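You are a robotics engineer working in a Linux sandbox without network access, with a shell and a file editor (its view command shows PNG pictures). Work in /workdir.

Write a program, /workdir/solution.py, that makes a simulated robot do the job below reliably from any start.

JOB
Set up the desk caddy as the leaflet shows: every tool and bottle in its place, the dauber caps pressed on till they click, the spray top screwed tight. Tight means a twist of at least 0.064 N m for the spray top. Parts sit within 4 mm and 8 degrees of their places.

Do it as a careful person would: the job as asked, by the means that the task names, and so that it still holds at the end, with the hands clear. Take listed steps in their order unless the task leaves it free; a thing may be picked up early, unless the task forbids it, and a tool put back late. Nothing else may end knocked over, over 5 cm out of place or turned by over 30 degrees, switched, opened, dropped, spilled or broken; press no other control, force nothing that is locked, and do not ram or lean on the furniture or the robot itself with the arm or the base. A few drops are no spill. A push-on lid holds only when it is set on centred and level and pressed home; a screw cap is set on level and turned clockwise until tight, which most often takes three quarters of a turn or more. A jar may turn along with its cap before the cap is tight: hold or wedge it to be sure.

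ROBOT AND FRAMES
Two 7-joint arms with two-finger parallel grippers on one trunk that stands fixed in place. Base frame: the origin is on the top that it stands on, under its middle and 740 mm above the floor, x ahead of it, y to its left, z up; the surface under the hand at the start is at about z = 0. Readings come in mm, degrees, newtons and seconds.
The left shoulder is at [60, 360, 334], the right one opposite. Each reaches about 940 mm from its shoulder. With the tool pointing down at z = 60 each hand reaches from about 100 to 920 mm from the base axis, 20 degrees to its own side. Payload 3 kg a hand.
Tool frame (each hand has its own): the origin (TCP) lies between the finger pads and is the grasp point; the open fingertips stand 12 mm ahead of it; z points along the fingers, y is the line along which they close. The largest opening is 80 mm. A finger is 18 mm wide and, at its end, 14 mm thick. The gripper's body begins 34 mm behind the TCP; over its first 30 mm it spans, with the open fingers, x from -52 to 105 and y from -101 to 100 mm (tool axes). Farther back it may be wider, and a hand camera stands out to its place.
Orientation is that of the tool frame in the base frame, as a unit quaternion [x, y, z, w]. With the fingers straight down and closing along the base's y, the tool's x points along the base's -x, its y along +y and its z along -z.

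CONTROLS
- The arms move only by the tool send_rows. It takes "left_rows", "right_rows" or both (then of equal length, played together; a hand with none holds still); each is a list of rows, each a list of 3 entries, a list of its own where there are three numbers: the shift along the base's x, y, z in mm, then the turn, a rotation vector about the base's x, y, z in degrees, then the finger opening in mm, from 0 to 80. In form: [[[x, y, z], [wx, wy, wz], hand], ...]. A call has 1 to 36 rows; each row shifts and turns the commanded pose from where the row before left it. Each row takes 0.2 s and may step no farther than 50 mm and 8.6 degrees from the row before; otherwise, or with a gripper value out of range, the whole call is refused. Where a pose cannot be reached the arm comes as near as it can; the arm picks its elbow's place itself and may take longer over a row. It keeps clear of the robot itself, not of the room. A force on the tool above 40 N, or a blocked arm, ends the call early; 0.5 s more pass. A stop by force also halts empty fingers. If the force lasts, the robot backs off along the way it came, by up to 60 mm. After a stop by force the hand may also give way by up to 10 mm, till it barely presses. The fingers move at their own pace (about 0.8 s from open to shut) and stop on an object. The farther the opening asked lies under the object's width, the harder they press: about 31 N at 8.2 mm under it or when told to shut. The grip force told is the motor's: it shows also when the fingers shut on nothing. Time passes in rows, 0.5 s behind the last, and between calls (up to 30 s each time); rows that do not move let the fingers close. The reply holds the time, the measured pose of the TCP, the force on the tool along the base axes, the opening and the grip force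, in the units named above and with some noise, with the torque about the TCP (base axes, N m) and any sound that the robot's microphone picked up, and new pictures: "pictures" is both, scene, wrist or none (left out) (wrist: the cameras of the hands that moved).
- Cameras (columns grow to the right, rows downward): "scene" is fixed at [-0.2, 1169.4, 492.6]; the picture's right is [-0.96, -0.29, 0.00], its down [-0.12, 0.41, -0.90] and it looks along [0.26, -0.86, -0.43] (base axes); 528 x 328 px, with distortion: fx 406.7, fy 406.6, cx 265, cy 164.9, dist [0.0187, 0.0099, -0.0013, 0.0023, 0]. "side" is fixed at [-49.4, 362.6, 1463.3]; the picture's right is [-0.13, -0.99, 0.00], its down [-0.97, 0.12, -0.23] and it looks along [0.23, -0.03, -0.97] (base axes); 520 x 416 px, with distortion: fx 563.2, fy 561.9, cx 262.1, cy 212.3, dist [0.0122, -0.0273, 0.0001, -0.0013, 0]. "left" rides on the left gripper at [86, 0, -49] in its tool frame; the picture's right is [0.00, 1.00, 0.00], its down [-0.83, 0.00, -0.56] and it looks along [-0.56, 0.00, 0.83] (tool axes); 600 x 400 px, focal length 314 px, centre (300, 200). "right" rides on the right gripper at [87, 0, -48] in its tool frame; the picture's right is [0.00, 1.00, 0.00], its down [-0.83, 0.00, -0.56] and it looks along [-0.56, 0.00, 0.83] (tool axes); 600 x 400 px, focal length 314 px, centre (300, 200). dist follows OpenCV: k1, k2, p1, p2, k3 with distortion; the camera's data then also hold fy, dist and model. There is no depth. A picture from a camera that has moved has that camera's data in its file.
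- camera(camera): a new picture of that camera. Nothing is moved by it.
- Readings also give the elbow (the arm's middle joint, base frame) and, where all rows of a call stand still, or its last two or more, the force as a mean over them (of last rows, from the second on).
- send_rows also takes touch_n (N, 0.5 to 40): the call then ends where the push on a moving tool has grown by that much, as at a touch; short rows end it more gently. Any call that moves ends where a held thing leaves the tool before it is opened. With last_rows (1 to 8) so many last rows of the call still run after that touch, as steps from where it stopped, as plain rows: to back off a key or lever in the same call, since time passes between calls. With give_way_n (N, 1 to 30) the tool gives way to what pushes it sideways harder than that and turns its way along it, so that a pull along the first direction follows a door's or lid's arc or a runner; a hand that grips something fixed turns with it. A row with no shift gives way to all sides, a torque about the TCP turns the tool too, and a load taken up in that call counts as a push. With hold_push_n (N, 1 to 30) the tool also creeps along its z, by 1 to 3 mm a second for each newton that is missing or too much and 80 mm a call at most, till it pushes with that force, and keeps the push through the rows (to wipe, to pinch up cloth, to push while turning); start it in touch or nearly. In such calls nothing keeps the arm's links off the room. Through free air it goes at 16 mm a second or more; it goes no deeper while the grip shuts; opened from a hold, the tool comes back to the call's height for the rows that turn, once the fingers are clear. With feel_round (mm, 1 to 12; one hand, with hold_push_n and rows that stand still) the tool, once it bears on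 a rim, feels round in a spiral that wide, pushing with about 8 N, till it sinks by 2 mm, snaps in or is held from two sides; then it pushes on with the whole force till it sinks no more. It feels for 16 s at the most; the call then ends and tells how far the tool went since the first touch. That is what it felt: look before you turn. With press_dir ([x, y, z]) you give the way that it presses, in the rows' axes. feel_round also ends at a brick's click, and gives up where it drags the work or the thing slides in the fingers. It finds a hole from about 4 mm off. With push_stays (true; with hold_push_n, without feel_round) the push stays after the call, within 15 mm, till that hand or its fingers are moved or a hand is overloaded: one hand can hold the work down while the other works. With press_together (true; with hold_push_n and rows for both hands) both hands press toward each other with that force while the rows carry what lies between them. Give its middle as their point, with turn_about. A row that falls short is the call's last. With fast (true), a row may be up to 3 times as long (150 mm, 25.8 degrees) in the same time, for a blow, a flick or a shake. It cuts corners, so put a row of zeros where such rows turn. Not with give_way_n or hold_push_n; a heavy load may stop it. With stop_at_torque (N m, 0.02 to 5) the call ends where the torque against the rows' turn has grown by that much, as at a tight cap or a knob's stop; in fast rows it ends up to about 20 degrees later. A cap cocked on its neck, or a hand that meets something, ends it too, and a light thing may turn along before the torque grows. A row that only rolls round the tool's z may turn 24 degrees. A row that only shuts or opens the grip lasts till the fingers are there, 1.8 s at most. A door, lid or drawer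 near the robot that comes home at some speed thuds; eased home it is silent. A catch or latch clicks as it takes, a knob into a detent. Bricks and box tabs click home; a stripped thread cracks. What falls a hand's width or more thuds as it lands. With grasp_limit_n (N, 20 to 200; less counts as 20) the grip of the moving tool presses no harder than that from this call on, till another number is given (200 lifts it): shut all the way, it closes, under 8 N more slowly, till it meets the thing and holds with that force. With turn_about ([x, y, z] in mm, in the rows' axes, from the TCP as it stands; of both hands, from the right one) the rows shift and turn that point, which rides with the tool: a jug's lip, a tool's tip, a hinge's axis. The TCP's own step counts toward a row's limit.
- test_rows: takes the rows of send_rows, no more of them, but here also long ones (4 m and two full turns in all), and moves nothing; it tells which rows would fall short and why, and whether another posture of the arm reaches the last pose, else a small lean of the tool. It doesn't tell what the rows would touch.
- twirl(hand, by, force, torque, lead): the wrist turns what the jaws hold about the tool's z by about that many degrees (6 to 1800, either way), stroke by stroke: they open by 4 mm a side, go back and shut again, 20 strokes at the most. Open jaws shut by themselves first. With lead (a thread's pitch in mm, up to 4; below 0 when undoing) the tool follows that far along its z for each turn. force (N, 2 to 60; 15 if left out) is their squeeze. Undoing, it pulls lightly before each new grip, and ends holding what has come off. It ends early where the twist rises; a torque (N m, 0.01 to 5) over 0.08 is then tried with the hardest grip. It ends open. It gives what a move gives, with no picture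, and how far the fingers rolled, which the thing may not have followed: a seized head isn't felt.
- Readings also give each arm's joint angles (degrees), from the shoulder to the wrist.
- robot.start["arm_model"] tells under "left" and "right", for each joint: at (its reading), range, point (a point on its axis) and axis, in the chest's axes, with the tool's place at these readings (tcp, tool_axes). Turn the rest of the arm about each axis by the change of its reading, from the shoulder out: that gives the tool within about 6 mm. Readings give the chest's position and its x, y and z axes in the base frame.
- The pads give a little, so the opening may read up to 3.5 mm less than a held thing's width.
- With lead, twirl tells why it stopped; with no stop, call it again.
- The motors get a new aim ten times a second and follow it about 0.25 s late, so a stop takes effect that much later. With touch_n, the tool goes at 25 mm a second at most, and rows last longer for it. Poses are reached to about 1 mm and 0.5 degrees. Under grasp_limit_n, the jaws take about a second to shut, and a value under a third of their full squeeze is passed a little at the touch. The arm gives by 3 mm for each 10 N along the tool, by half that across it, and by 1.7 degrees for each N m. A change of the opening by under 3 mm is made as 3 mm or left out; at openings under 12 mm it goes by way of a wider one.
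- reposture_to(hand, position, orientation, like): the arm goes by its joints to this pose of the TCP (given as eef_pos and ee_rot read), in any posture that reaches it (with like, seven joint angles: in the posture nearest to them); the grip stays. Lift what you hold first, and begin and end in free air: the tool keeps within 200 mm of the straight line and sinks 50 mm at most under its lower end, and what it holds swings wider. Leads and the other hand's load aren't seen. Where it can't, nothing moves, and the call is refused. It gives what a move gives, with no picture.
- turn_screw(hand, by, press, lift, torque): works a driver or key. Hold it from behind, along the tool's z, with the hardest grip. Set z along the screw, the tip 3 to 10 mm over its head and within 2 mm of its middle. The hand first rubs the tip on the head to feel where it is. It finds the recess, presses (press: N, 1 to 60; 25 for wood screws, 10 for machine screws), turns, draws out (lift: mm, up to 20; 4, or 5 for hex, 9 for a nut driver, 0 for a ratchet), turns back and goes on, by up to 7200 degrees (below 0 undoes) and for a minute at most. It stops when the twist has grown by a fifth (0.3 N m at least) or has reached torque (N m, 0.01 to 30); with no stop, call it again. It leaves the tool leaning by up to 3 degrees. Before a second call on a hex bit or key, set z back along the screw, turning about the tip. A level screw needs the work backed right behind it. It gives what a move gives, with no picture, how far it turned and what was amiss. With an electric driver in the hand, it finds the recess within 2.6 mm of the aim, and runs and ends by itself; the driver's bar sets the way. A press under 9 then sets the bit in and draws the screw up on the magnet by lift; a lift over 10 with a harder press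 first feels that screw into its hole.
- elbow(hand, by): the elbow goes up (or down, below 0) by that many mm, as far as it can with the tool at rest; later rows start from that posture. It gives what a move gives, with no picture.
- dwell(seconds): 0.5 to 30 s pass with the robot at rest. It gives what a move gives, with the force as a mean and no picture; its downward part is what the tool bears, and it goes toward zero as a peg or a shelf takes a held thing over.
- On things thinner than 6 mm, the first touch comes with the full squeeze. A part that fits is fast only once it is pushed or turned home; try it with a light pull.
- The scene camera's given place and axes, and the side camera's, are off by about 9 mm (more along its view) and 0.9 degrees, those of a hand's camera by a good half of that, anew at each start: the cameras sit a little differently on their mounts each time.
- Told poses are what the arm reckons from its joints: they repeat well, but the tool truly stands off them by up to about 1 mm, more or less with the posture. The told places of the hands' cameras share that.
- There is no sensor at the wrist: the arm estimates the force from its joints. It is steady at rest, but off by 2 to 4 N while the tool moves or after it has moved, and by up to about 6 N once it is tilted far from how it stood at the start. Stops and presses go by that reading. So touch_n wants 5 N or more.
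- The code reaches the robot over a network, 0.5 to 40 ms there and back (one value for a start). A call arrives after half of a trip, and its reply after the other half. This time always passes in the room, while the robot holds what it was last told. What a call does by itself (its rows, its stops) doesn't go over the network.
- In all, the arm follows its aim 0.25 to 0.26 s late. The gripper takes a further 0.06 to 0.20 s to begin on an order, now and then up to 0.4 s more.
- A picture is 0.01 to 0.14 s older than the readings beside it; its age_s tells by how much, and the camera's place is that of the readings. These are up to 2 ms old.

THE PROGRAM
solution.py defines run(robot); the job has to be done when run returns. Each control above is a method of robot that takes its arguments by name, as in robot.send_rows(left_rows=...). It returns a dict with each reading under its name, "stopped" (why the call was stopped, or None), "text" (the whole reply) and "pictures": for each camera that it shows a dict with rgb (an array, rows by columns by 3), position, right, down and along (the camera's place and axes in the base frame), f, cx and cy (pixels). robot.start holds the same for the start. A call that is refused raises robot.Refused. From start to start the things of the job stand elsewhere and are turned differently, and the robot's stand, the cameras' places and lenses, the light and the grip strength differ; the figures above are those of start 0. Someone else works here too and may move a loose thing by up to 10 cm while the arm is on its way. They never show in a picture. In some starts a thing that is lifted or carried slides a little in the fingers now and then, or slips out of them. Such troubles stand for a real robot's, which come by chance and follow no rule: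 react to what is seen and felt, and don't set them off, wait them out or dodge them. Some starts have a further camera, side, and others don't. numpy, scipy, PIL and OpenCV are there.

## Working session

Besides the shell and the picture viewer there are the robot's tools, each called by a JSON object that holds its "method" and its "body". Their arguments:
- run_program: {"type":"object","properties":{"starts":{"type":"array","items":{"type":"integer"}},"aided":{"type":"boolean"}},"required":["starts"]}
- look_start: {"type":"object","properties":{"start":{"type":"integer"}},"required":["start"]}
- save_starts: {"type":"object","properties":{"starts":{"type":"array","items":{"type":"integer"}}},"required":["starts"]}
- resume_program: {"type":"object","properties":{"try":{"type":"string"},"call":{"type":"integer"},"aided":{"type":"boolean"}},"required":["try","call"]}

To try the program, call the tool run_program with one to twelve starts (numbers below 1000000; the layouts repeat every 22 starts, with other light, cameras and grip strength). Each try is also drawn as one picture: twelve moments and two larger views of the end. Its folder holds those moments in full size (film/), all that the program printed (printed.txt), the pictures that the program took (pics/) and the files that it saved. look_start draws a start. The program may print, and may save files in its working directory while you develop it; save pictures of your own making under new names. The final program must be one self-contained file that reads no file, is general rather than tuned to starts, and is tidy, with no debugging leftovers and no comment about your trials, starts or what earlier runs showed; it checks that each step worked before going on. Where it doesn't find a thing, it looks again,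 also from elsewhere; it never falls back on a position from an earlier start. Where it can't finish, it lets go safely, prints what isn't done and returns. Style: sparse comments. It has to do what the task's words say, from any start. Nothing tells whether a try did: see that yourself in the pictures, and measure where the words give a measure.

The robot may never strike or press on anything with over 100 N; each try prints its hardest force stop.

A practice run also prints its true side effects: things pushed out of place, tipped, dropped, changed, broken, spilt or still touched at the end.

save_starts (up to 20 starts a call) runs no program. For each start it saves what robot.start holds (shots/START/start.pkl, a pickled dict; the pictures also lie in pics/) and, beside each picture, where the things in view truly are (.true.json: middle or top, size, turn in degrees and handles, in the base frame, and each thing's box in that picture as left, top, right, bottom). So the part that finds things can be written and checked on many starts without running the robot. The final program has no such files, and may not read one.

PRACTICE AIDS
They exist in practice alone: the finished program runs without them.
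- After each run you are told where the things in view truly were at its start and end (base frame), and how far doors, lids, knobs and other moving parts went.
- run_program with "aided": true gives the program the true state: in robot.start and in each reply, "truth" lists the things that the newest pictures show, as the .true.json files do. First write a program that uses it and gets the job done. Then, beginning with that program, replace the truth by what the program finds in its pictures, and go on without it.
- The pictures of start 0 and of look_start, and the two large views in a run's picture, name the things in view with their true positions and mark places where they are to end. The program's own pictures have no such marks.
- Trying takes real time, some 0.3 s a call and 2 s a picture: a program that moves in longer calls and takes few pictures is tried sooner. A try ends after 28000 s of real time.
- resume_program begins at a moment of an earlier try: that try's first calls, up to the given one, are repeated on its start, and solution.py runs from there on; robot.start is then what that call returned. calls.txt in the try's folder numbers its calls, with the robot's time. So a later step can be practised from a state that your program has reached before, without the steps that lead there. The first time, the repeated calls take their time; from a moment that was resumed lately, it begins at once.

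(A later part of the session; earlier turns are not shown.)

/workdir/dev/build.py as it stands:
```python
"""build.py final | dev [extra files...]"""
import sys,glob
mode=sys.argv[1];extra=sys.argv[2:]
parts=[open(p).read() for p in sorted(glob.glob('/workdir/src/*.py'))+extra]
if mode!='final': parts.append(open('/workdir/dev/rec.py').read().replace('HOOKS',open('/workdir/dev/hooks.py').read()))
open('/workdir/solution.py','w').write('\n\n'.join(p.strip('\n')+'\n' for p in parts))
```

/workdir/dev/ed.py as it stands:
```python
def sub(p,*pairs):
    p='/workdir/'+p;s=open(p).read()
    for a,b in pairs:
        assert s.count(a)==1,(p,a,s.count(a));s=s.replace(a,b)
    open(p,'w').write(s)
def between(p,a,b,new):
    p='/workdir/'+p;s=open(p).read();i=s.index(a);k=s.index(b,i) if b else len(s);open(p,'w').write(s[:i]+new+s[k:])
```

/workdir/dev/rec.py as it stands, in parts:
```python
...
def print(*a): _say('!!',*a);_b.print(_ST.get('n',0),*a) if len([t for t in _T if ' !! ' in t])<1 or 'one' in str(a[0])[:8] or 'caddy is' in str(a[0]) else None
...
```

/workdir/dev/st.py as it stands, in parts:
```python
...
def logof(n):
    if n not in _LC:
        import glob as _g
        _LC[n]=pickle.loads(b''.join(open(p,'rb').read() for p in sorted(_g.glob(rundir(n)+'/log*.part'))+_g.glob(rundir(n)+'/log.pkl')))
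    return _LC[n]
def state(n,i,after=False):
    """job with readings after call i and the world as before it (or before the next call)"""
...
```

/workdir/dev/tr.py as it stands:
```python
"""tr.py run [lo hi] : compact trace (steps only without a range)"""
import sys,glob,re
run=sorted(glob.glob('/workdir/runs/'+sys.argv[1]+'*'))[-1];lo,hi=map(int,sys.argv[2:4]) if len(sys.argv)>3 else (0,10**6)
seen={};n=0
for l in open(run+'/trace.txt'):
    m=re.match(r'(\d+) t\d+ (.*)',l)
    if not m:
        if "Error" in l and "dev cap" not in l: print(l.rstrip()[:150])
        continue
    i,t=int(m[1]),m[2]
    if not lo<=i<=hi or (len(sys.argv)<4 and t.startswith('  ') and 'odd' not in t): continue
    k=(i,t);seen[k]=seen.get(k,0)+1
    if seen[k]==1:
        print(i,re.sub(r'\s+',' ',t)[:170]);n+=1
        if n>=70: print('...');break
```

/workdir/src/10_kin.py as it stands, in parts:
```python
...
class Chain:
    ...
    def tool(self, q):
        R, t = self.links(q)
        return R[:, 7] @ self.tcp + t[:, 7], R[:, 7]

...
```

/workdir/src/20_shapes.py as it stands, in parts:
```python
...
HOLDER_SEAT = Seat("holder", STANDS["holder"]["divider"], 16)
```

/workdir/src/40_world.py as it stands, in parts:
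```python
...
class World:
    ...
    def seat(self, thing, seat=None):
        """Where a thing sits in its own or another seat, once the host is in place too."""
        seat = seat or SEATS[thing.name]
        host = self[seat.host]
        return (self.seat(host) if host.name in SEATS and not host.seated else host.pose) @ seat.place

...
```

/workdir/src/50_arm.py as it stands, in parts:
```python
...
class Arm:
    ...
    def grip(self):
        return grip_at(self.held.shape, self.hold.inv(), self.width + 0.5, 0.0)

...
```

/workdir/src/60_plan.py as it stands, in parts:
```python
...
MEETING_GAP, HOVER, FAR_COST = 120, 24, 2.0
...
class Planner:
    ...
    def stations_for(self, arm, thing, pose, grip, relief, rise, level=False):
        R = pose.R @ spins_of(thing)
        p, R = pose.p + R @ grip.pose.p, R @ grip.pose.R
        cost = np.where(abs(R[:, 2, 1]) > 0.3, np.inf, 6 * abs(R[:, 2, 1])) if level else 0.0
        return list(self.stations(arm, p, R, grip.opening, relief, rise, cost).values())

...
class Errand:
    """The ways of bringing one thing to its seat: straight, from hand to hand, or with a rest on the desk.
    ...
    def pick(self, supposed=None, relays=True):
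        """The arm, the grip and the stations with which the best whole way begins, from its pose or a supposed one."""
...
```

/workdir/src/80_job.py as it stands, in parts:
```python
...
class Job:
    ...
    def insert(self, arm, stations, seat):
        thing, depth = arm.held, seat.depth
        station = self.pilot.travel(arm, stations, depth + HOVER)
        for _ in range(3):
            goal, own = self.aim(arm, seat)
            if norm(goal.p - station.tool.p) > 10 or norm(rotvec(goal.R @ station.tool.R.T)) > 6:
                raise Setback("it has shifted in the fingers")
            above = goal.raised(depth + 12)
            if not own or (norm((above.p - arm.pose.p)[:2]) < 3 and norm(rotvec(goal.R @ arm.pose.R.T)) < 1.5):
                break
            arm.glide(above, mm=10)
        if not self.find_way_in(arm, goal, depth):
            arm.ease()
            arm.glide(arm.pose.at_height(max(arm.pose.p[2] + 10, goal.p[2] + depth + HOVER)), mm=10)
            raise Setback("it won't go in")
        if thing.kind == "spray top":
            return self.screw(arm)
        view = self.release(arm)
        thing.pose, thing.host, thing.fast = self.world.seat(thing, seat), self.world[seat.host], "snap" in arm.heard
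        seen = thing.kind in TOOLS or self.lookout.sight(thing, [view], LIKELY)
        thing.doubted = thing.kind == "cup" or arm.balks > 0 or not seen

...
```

```bash
cd /workdir && python - <<'E'
import sys; sys.path.insert(0,'dev')
from ed import *
sub('src/80_job.py',("""        for _ in range(3):
            for thing in self.things:
                host =""","""        for goes in (2, 1, 1):
            for thing, _ in product(self.things, range(goes)):
                host ="""))
E
grep -h "force" runs/044_start4{00,16}*/printed.txt | cut -c1-200 | head; python - <<'E'
import sys; sys.path.insert(0,'/workdir/dev')
from st import *
for s in (400,416,397,401,403):
    L=logof(f'044_start{s}')
    for i,r in enumerate(L):
        if i and r.get('stopped') and 'touch' not in r['stopped']: print(s,i,r['stopped'][:200])
E
python dev/tr.py 044_start416 395 425 | cut -c1-150
```

```text
400 76 stopped in row 15 (left hand): the force on the tool changed by as much as was asked; the commanded pose now lies on the row's line, as far along as the tool got
400 89 stopped in row 15 (left hand): the force on the tool changed by as much as was asked; the commanded pose now lies on the row's line, as far along as the tool got
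400 113 stopped in row 15 (right hand): the force on the tool changed by as much as was asked; the commanded pose now lies on the row's line, as far along as the tool got
400 126 stopped in row 15 (right hand): the force on the tool changed by as much as was asked; the commanded pose now lies on the row's line, as far along as the tool got
400 157 stopped in row 10 (right hand): the force on the tool changed by as much as was asked; the commanded pose now lies on the row's line, as far along as the tool got
400 185 stopped in row 8 (left hand): the force on the tool changed by as much as was asked; the commanded pose now lies on the row's line, as far along as the tool got
400 211 stopped in row 9 (left hand): the force on the tool changed by as much as was asked; the commanded pose now lies on the row's line, as far along as the tool got
400 225 stopped in row 8 (left hand): the force on the tool passed its limit at 40 N (the readings are from after the stop); the commanded pose is now the measured one
400 248 stopped in row 8 (right hand): the force on the tool changed by as much as was asked; the commanded pose now lies on the row's line, as far along as the tool got
400 254 stopped in row 11 (right hand): the force on the tool changed by as much as was asked; the commanded pose now lies on the row's line, as far along as the tool got
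400 273 stopped in row 5 (right hand): the force on the tool changed by as much as was asked; the commanded pose now lies on the row's line, as far along as the tool got
400 274 stopped in row 10 (right hand): it sank and bears again, or is held from two sides; the commanded pose is now the measured one
400 275 stopped in row 3 (right hand): the force on the tool changed by as much as was asked; the commanded pose now lies on the row's line, as far along as the tool got
400 281 stopped in row 10 (right hand): the force on the tool changed by as much as was asked; the commanded pose now lies on the row's line, as far along as the tool got
400 309 stopped in row 3 (left hand): the force on the tool changed by as much as was asked; the commanded pose now lies on the row's line, as far along as the tool got
400 310 stopped in row 10 (left hand): it sank and bears again, or is held from two sides; the commanded pose is now the measured one
400 311 stopped in row 2 (left hand): the force on the tool changed by as much as was asked; the commanded pose now lies on the row's line, as far along as the tool got
400 335 stopped in row 9 (right hand): the force on the tool changed by as much as was asked; the commanded pose now lies on the row's line, as far along as the tool got
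400 357 stopped in row 9 (left hand): the force on the tool changed by as much as was asked; the commanded pose now lies on the row's line, as far along as the tool got
400 371 stopped in row 8 (left hand): the force on the tool changed by as much as was asked; the commanded pose now lies on the row's line, as far along as the tool got
400 387 stopped in row 16 (left hand): the force on the tool changed by as much as was asked; the commanded pose now lies on the row's line, as far along as the tool got
400 411 stopped in row 5 (right hand): the force on the tool changed by as much as was asked; the commanded pose now lies on the row's line, as far along as the tool got
400 638 stopped in row 9 (right hand): the force on the tool changed by as much as was asked; the commanded pose now lies on the row's line, as far along as the tool got
400 662 stopped in row 10 (right hand): the force on the tool changed by as much as was asked; the commanded pose now lies on the row's line, as far along as the tool got
400 737 stopped in row 17 (left hand): the force on the tool changed by as much as was asked; the commanded pose now lies on the row's line, as far along as the tool got
400 772 stopped in row 17 (left hand): the force on the tool changed by as much as was asked; the commanded pose now lies on the row's line, as far along as the tool got
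400 829 stopped in row 18 (right hand): the force on the tool changed by as much as was asked; the commanded pose now lies on the row's line, as far along as the tool got
400 912 stopped in row 9 (right hand): the force on the tool changed by as much as was asked; the commanded pose now lies on the row's line, as far along as the tool got
400 978 stopped in row 9 (right hand): the force on the tool changed by as much as was asked; the commanded pose now lies on the row's line, as far along as the tool got
416 99 stopped in row 9 (right hand): the force on the tool changed by as much as was asked; the commanded pose now lies on the row's line, as far along as the tool got
416 125 stopped in row 9 (left hand): the force on the tool changed by as much as was asked; the commanded pose now lies on the row's line, as far along as the tool got
416 139 stopped in row 9 (left hand): the force on the tool changed by as much as was asked; the commanded pose now lies on the row's line, as far along as the tool got
416 153 stopped in row 9 (left hand): the force on the tool changed by as much as was asked; the commanded pose now lies on the row's line, as far along as the tool got
416 167 stopped in row 4 (left hand): the force on the tool changed by as much as was asked; the commanded pose now lies on the row's line, as far along as the tool got
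416 168 stopped in row 10 (left hand): it sank and bears again, or is held from two sides; the commanded pose is now the measured one
416 169 stopped in row 3 (left hand): the force on the tool changed by as much as was asked; the commanded pose now lies on the row's line, as far along as the tool got
416 175 stopped in row 10 (left hand): the force on the tool changed by as much as was asked; the commanded pose now lies on the row's line, as far along as the tool got
416 203 stopped in row 4 (right hand): the force on the tool changed by as much as was asked; the commanded pose now lies on the row's line, as far along as the tool got
416 205 stopped in row 3 (right hand): the force on the tool changed by as much as was asked; the commanded pose now lies on the row's line, as far along as the tool got
416 231 stopped in row 4 (left hand): the force on the tool changed by as much as was asked; the commanded pose now lies on the row's line, as far along as the tool got
416 232 stopped in row 10 (left hand): it sank and bears again, or is held from two sides; the commanded pose is now the measured one
416 233 stopped in row 3 (left hand): the force on the tool changed by as much as was asked; the commanded pose now lies on the row's line, as far along as the tool got
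416 239 stopped in row 10 (left hand): the force on the tool changed by as much as was asked; the commanded pose now lies on the row's line, as far along as the tool got
416 268 stopped in row 9 (right hand): the force on the tool changed by as much as was asked; the commanded pose now lies on the row's line, as far along as the tool got
416 282 stopped in row 9 (right hand): the force on the tool changed by as much as was asked; the commanded pose now lies on the row's line, as far along as the tool got
416 313 stopped in row 10 (left hand): the force on the tool changed by as much as was asked; the commanded pose now lies on the row's line, as far along as the tool got
416 330 stopped in row 15 (left hand): the force on the tool changed by as much as was asked; the commanded pose now lies on the row's line, as far along as the tool got
416 351 stopped in row 4 (right hand): the force on the tool changed by as much as was asked; the commanded pose now lies on the row's line, as far along as the tool got
416 413 stopped in row 2 (right hand): the force on the tool passed its limit at 40 N (the readings are from after the stop); the commanded pose is now the measured one
416 578 stopped in row 9 (left hand): the force on the tool changed by as much as was asked; the commanded pose now lies on the row's line, as far along as the tool got
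416 592 stopped in row 9 (left hand): the force on the tool changed by as much as was asked; the commanded pose now lies on the row's line, as far along as the tool got
416 641 stopped in row 18 (left hand): the force on the tool changed by as much as was asked; the commanded pose now lies on the row's line, as far along as the tool got
416 672 stopped in row 17 (left hand): the force on the tool changed by as much as was asked; the commanded pose now lies on the row's line, as far along as the tool got
416 716 stopped in row 17 (left hand): the force on the tool changed by as much as was asked; the commanded pose now lies on the row's line, as far along as the tool got
416 784 stopped in row 10 (right hand): the force on the tool changed by as much as was asked; the commanded pose now lies on the row's line, as far along as the tool got
416 837 stopped in row 10 (right hand): the force on the tool changed by as much as was asked; the commanded pose now lies on the row's line, as far along as the tool got
397 93 stopped in row 16 (left hand): the force on the tool changed by as much as was asked; the commanded pose now lies on the row's line, as far along as the tool got
397 128 stopped in row 10 (right hand): the force on the tool changed by as much as was asked; the commanded pose now lies on the row's line, as far along as the tool got
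397 156 stopped in row 10 (right hand): the force on the tool changed by as much as was asked; the commanded pose now lies on the row's line, as far along as the tool got
397 177 stopped in row 10 (right hand): the force on the tool changed by as much as was asked; the commanded pose now lies on the row's line, as far along as the tool got
397 198 stopped in row 9 (right hand): the force on the tool changed by as much as was asked; the commanded pose now lies on the row's line, as far along as the tool got
397 221 stopped in row 2 (left hand): the force on the tool changed by as much as was asked; the commanded pose now lies on the row's line, as far along as the tool got
397 223 stopped in row 2 (left hand): the force on the tool changed by as much as was asked; the commanded pose now lies on the row's line, as far along as the tool got
397 229 stopped in row 3 (left hand): the force on the tool changed by as much as was asked; the commanded pose now lies on the row's line, as far along as the tool got
397 230 stopped in row 10 (left hand): it sank and bears again, or is held from two sides; the commanded pose is now the measured one
397 231 stopped in row 3 (left hand): the force on the tool changed by as much as was asked; the commanded pose now lies on the row's line, as far along as the tool got
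397 260 stopped in row 4 (right hand): the force on the tool changed by as much as was asked; the commanded pose now lies on the row's line, as far along as the tool got
397 262 stopped in row 3 (right hand): the force on the tool changed by as much as was asked; the commanded pose now lies on the row's line, as far along as the tool got
397 268 stopped in row 11 (right hand): the force on the tool changed by as much as was asked; the commanded pose now lies on the row's line, as far along as the tool got
397 290 stopped in row 5 (right hand): the force on the tool changed by as much as was asked; the commanded pose now lies on the row's line, as far along as the tool got
397 292 stopped in row 3 (right hand): the force on the tool changed by as much as was asked; the commanded pose now lies on the row's line, as far along as the tool got
397 306 stopped in row 10 (right hand): the force on the tool changed by as much as was asked; the commanded pose now lies on the row's line, as far along as the tool got
397 333 stopped in row 9 (right hand): the force on the tool changed by as much as was asked; the commanded pose now lies on the row's line, as far along as the tool got
397 360 stopped in row 9 (right hand): the force on the tool changed by as much as was asked; the commanded pose now lies on the row's line, as far along as the tool got
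397 377 stopped in row 16 (right hand): the force on the tool changed by as much as was asked; the commanded pose now lies on the row's line, as far along as the tool got
397 398 stopped in row 5 (right hand): the force on the tool changed by as much as was asked; the commanded pose now lies on the row's line, as far along as the tool got
397 680 stopped in row 7 (left hand): the force on the tool changed by as much as was asked; the commanded pose now lies on the row's line, as far along as the tool got
397 694 stopped in row 8 (left hand): the force on the tool changed by as much as was asked; the commanded pose now lies on the row's line, as far along as the tool got
397 733 stopped in row 17 (left hand): the force on the tool changed by as much as was asked; the commanded pose now lies on the row's line, as far along as the tool got
397 766 stopped in row 17 (left hand): the force on the tool changed by as much as was asked; the commanded pose now lies on the row's line, as far along as the tool got
397 823 stopped in row 18 (left hand): the force on the tool changed by as much as was asked; the commanded pose now lies on the row's line, as far along as the tool got
397 874 stopped in row 10 (right hand): the force on the tool changed by as much as was asked; the commanded pose now lies on the row's line, as far along as the tool got
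397 1002 stopped in row 10 (right hand): the force on the tool changed by as much as was asked; the commanded pose now lies on the row's line, as far along as the tool got
401 77 stopped in row 15 (left hand): the force on the tool changed by as much as was asked; the commanded pose now lies on the row's line, as far along as the tool got
401 111 stopped in row 10 (right hand): the force on the tool changed by as much as was asked; the commanded pose now lies on the row's line, as far along as the tool got
401 126 stopped in row 8 (right hand): the force on the tool changed by as much as was asked; the commanded pose now lies on the row's line, as far along as the tool got
401 140 stopped in row 10 (right hand): the force on the tool changed by as much as was asked; the commanded pose now lies on the row's line, as far along as the tool got
401 154 stopped in row 9 (right hand): the force on the tool changed by as much as was asked; the commanded pose now lies on the row's line, as far along as the tool got
401 168 stopped in row 5 (right hand): the force on the tool changed by as much as was asked; the commanded pose now lies on the row's line, as far along as the tool got
401 170 stopped in row 3 (right hand): the force on the tool changed by as much as was asked; the commanded pose now lies on the row's line, as far along as the tool got
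401 192 stopped in row 7 (left hand): the force on the tool changed by as much as was asked; the commanded pose now lies on the row's line, as far along as the tool got
401 198 stopped in row 9 (left hand): the force on the tool changed by as much as was asked; the commanded pose now lies on the row's line, as far along as the tool got
401 217 stopped in row 4 (left hand): the force on the tool changed by as much as was asked; the commanded pose now lies on the row's line, as far along as the tool got
401 218 stopped in row 10 (left hand): it sank and bears again, or is held from two sides; the commanded pose is now the measured one
401 219 stopped in row 2 (left hand): the force on the tool changed by as much as was asked; the commanded pose now lies on the row's line, as far along as the tool got
401 225 stopped in row 10 (left hand): the force on the tool changed by as much as was asked; the commanded pose now lies on the row's line, as far along as the tool got
401 253 stopped in row 9 (right hand): the force on the tool changed by as much as was asked; the commanded pose now lies on the row's line, as far along as the tool got
401 267 stopped in row 10 (right hand): the force on the tool changed by as much as was asked; the commanded pose now lies on the row's line, as far along as the tool got
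401 302 stopped in row 8 (left hand): the force on the tool changed by as much as was asked; the commanded pose now lies on the row's line, as far along as the tool got
401 326 stopped in row 16 (left hand): the force on the tool changed by as much as was asked; the commanded pose now lies on the row's line, as far along as the tool got
401 357 stopped in row 4 (right hand): the force on the tool changed by as much as was asked; the commanded pose now lies on the row's line, as far along as the tool got
401 562 stopped in row 10 (right hand): the force on the tool changed by as much as was asked; the commanded pose now lies on the row's line, as far along as the tool got
401 576 stopped in row 9 (right hand): the force on the tool changed by as much as was asked; the commanded pose now lies on the row's line, as far along as the tool got
401 627 stopped in row 17 (right hand): the force on the tool changed by as much as was asked; the commanded pose now lies on the row's line, as far along as the tool got
401 664 stopped in row 17 (left hand): the force on the tool changed by as much as was asked; the commanded pose now lies on the row's line, as far along as the tool got
401 732 stopped in row 17 (right hand): the force on the tool changed by as much as was asked; the commanded pose now lies on the row's line, as far along as the tool got
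401 805 stopped in row 2 (right hand): the force on the tool changed by as much as was asked; the commanded pose now lies on the row's line, as far along as the tool got
401 808 stopped in row 9 (right hand): the force on the tool changed by as much as was asked; the commanded pose now lies on the row's line, as far along as the tool got
401 903 stopped in row 16 (right hand): the force on the tool changed by as much as was asked; the commanded pose now lies on the row's line, as far along as the tool got
401 905 stopped in row 9 (right hand): the force on the tool changed by as much as was asked; the commanded pose now lies on the row's line, as far along as the tool got
401 907 stopped in row 8 (right hand): the force on the tool changed by as much as was asked; the commanded pose now lies on the row's line, as far along as the tool got
401 909 stopped in row 9 (right hand): the force on the tool changed by as much as was asked; the commanded pose now lies on the row's line, as far along as the tool got
401 911 stopped in row 9 (right hand): the force on the tool changed by as much as was asked; the commanded pose now lies on the row's line, as far along as the tool got
401 913 stopped in row 9 (right hand): the force on the tool changed by as much as was asked; the commanded pose now lies on the row's line, as far along as the tool got
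401 915 stopped in row 8 (right hand): the force on the tool changed by as much as was asked; the commanded pose now lies on the row's line, as far along as the tool got
401 917 stopped in row 9 (right hand): the force on the tool changed by as much as was asked; the commanded pose now lies on the row's line, as far along as the tool got
401 919 stopped in row 9 (right hand): the force on the tool changed by as much as was asked; the commanded pose now lies on the row's line, as far along as the tool got
401 921 stopped in row 10 (right hand): the force on the tool changed by as much as was asked; the commanded pose now lies on the row's line, as far along as the tool got
401 944 stopped in row 10 (right hand): the force on the tool changed by as much as was asked; the commanded pose now lies on the row's line, as far along as the tool got
403 128 stopped in row 8 (left hand): the force on the tool changed by as much as was asked; the commanded pose now lies on the row's line, as far along as the tool got
403 151 stopped in row 8 (right hand): the force on the tool changed by as much as was asked; the commanded pose now lies on the row's line, as far along as the tool got
403 165 stopped in row 9 (right hand): the force on the tool changed by as much as was asked; the commanded pose now lies on the row's line, as far along as the tool got
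403 186 stopped in row 7 (left hand): the force on the tool changed by as much as was asked; the commanded pose now lies on the row's line, as far along as the tool got
403 201 stopped in row 3 (left hand): the force on the tool changed by as much as was asked; the commanded pose now lies on the row's line, as far along as the tool got
403 202 stopped in row 10 (left hand): it sank and bears again, or is held from two sides; the commanded pose is now the measured one
403 203 stopped in row 2 (left hand): the force on the tool changed by as much as was asked; the commanded pose now lies on the row's line, as far along as the tool got
403 209 stopped in row 10 (left hand): the force on the tool changed by as much as was asked; the commanded pose now lies on the row's line, as far along as the tool got
403 240 stopped in row 3 (right hand): the force on the tool changed by as much as was asked; the commanded pose now lies on the row's line, as far along as the tool got
403 241 stopped in row 10 (right hand): it sank and bears again, or is held from two sides; the commanded pose is now the measured one
403 242 stopped in row 3 (right hand): the force on the tool changed by as much as was asked; the commanded pose now lies on the row's line, as far along as the tool got
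403 248 stopped in row 10 (right hand): the force on the tool changed by as much as was asked; the commanded pose now lies on the row's line, as far along as the tool got
403 303 stopped in row 4 (right hand): the force on the tool changed by as much as was asked; the commanded pose now lies on the row's line, as far along as the tool got
403 305 stopped in row 2 (right hand): the force on the tool changed by as much as was asked; the commanded pose now lies on the row's line, as far along as the tool got
403 328 stopped in row 8 (right hand): the force on the tool changed by as much as was asked; the commanded pose now lies on the row's line, as far along as the tool got
403 340 stopped in row 10 (right hand): the force on the tool changed by as much as was asked; the commanded pose now lies on the row's line, as far along as the tool got
403 357 stopped in row 9 (right hand): the force on the tool changed by as much as was asked; the commanded pose now lies on the row's line, as far along as the tool got
403 390 stopped in row 9 (left hand): the force on the tool changed by as much as was asked; the commanded pose now lies on the row's line, as far along as the tool got
403 404 stopped in row 9 (left hand): the force on the tool changed by as much as was asked; the commanded pose now lies on the row's line, as far along as the tool got
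403 426 stopped in row 14 (left hand): the force on the tool changed by as much as was asked; the commanded pose now lies on the row's line, as far along as the tool got
403 440 stopped in row 16 (left hand): the force on the tool changed by as much as was asked; the commanded pose now lies on the row's line, as far along as the tool got
403 461 stopped in row 2 (left hand): the force on the tool changed by as much as was asked; the commanded pose now lies on the row's line, as far along as the tool got
403 625 stopped in row 7 (left hand): the force on the tool changed by as much as was asked; the commanded pose now lies on the row's line, as far along as the tool got
403 639 stopped in row 9 (left hand): the force on the tool changed by as much as was asked; the commanded pose now lies on the row's line, as far along as the tool got
403 676 stopped in row 18 (right hand): the force on the tool changed by as much as was asked; the commanded pose now lies on the row's line, as far along as the tool got
403 713 stopped in row 17 (left hand): the force on the tool changed by as much as was asked; the commanded pose now lies on the row's line, as far along as the tool got
403 787 stopped in row 17 (left hand): the force on the tool changed by as much as was asked; the commanded pose now lies on the row's line, as far along as the tool got
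403 855 stopped in row 9 (left hand): the force on the tool changed by as much as was asked; the commanded pose now lies on the row's line, as far along as the tool got
403 937 stopped in row 6 (right hand): the force on the tool changed by as much as was asked; the commanded pose now lies on the row's line, as far along as the tool got
403 954 stopped in row 5 (right hand): the force on the tool changed by as much as was asked; the commanded pose now lies on the row's line, as far along as the tool got
403 1027 stopped in row 7 (right hand): the force on the tool changed by as much as was asked; the commanded pose now lies on the row's line, as far along as the tool got
395  bear [293.5 114.1 93.8] F[-1. -2. 15.] Tz-0.06
396  bear [293.5 114.6 93.7] F[-1. -5. 17.] Tz-0.05
397  bear [293.8 114.3 93.7] F[-1. -0. 14.] Tz-0.07
398  bear [293.8 114.8 93.5] F[-1. -2. 19.] Tz-0.03
399  bear [293.9 114.8 93.4] F[-1. 1. 15.] Tz-0.12
400  bear [294.3 115.1 93.3] F[-3. -0. 18.] Tz0.01
401  bear [294.3 115. 93.3] F[-1. 1. 16.] Tz-0.09
402  bear [294.5 115.1 93.1] F[-1. -2. 17.] Tz0.0
408  bear [292.4 114.2 93.1] F[-1. 1. 1.] Tz-0.06
409  bear [292.6 114.5 93.2] F[-2. -2. 7.] Tz-0.05
410  bear [292.5 114.4 93.2] F[-0. -2. 9.] Tz-0.08
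411  bear [293. 114.5 93.2] F[-0. -3. 12.] Tz-0.08
412  bear [293.1 114.4 93.2] F[-1. -3. 15.] Tz-0.08
413 !! spray top: the right hand met something
415 seek caddy
417  travel right [376. 142. 204.] c6.5 q[-93, -45, 132, 86, 44, 100, 14]
420  travel right [235. 84. 210.] c8.9 q[-38, 9, 106, 142, -20, 38, 60]
421  sight caddy [0.2 0. 0. ] -0.2 0.81
421  seek [334.7 129.6 -0. ] y-90.4 t0
423  travel right [294. 114. 133.] c0.0 q[3, 31, 60, 129, -42, 42, 3]
424  sight spray top [ 1.6 -2.5 0. ] -0.0 0.49
```

```bash
cd /workdir && for a in "401 880 946" "403 885 960" "397 895 1003"; do set -- $a; echo == $1; python dev/tr.py 044_start$1 $2 $3 | cut -c1-140 | grep -v "travel\|feel False" | head -30; done
```

```text
== 401
902  hold [0.4 0.2 1. ] [-0. 0.3 0.3] like 0.30 wit2 w 22.0 
902  sight caddy [-0.2 -0.2 0. ] -0.0 0.78
902  aim [ -0.9 0.1 -49.3] [ 0.2 -0.4 0.3] False
903  feel True left [-0.1 -0.1 1.2] F[-4. 3. -1.]
905  feel True left [-0.7 0.1 2.8] F[-4. 3. -0.]
907  feel True left [0.3 0.5 4.1] F[-3. 1. 2.]
909  feel True left [0.1 0. 4. ] F[-4. 3. -1.]
911  feel True left [ 0.3 -0.2 2.6] F[-2. 3. 2.]
913  feel True left [-0.3 -0.2 1.4] F[-4. 2. 3.]
915  feel True left [0.4 0.2 4.2] F[-3. 2. 2.]
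917  feel True left [0.6 0.2 4.1] F[-2. 2. 0.]
919  feel True left [0.3 1.2 4.3] F[-4. 2. 0.]
921  feel True left [0.2 1. 2.5] F[-2. 1. 2.]
922 !! ruler: it won't go in
922 insert ruler right s120 b15 y-270 c0.0
942  hold [1.1 1.2 1.5] [-0.2 0.5 0.4] like 0.33 wit2 w 22.0 
942  sight caddy [0. 0.1 0. ] 0.0 0.80
942  aim [ -0.8 -0.6 -48.2] [-0.1 -0.2 0.2] False
944  feel True left [-0.1 0.6 6. ] F[-4. 3. 2.]
946 seek ruler
== 403
909  hold [-17.6 0.3 0.8] [ 0. -0.1 -0.2] like 0.64 wit2 w 21.3 SLID 
909  sight caddy [-0.6 -0.3 0. ] -0.0 0.73
909  aim [ 0.5 -0.3 -66.1] [ 0.2 0. -0.2] False
909 !! ruler: it has shifted in the fingers
909 insert ruler right s117 b83 y-90 c0.1
936  hold [-0.1 1. -0.9] [-0.2 0. -0.2] like 0.44 wit2 w 21.3 
936  sight caddy [ 1. -0. 0.] -0.3 0.60
936  aim [ 0.2 0.5 -49.3] [ 0.4 0. -0.3] False
937  feel True left [ 0.1 0.6 17.9] F[-1. -2. 2.]
938 !! ruler: it won't go in
938 insert ruler right s116 b83 y-90 c0.1
953  hold [ 0.1 -0.1 0.1] [-0.2 0.1 0.1] like 0.48 wit2 w 21.3 
953  sight caddy [-1. 0.1 0. ] 0.3 0.79
953  aim [ -0.5 -0.6 -48.8] [-0.5 0.4 0.4] False
954  feel True left [ 0.3 0.6 17. ] F[-2. -2. -0.]
955 !! ruler: it won't go in
955 hand_over ruler right s117 b83 y-90 -> s24 b-90 y0
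== 397
902  hold [ 5.9 0.3 21.8] [-0.2 -7.5 -0.1] like 0.56 wit2 w 21.1 SLID 
910 insert ruler right s134 b38 y90 c7.6
922  hold [46.8 -0.4 -1.8] [ 2.4 -13.6 -1.1] like 0.52 wit1 w 22.0 SLID 
922  sight caddy [-0.2 0.6 0. ] 0.0 0.51
922  aim [-14. 1.5 -61.4] [ 1.2 13.6 -2.3] False
922 !! ruler: it has shifted in the fingers
922 hand_over ruler right s121 b51 y88 -> s42 b-90 y-180
943  hold [-25.8 1.4 -0.6] [-1. 5.5 0.9] like 0.79 wit2 w 22.0 SLID 
951 hand_over ruler left s42 b-90 y-180 -> s134 b38 y90
968  hold [-1.3 1. -0.6] [ 0. -0.5 -0.1] like 0.94 wit2 w 2.9 
976 insert ruler right s134 b38 y90 c7.6
1000  hold [ 2.1 -0.5 -0. ] [-0.1 -0.6 0.2] like 0.61 wit2 w 22.0 
1000  sight caddy [ 0. -0.1 0. ] 0.1 0.29
1000  aim [ -0.4 1. -49.3] [0. 0.5 0.3] False
1002  feel True left [-0.5 -0.1 5.8] F[-0. 1. 2.]
```

```bash
cd /workdir && python dev/build.py dev && python dev/tr.py 044_start410 140 180 | cut -c1-130 | grep -v "find\|travel" | head -14; cat > dev/t_pb.py <<'E'
import sys; sys.path.insert(0,'/workdir/dev')
from st import *
j=state('044_start410',175,True);W=j.world;d=W['divider'];arm=j.arms[1]
if not arm.held:
    j=state('044_start410',174);W=j.world;d=W['divider'];arm=j.arms[1]
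print(arm.held and arm.held.name,W['caddy'].pose.p,W['holder'].pose.p)
pose, relief = W.seat(d, HOLDER_SEAT), W.relief(d)
s=j.planner.stations_for(arm, d, pose, arm.grip(), relief, HOLDER_SEAT.depth + HOVER);print([(x.cost,x.tool.p) for x in s])
arm.held=None;d.pose,d.host=pose,W['holder']
p=Errand(j.planner,d,W.seat(d)).pick();print(p.cost,p.arm and p.arm.name)
E
python dev/t_pb.py
```

```text
155  hold [-1.4 -0.4 -0.7] [-0.6 -0.3 0.2] like 0.84 wit2 w 3.0 
155  sight caddy [ 1.3 -2.1 0. ] -0.2 0.05
156  hold [0.1 0. 0. ] [-0. 0. -0.] like 0.96 own w 3.0 
156  sight caddy [-2.4 1.4 0. ] -0.2 0.07
156 !! divider: the caddy doesn't look as it should
156 seek caddy
175  sight caddy [-0.1 -1. 0. ] 0.1 0.05
175  seek [302.3 393. 0. ] y-89.1 t0
175 !! divider: there is nowhere to put it
175 abandon divider
177  feel True left [ 0.8 -0.3 58.4] F[-1. 0. 2.]
179 take black dauber left s55 b-30 y0 c2.4 at [506. -19.8 0. ] y0.0 t0
divider [302.3 393.    0. ] [440.5 179.7   0. ]
[(np.float64(6.039735472106839e-05), array([440.5, 179.6,  71.9])), (np.float64(0.26253065670076065), array([440.5, 179.9,  71.9]))]
4.203766851557975 left
```

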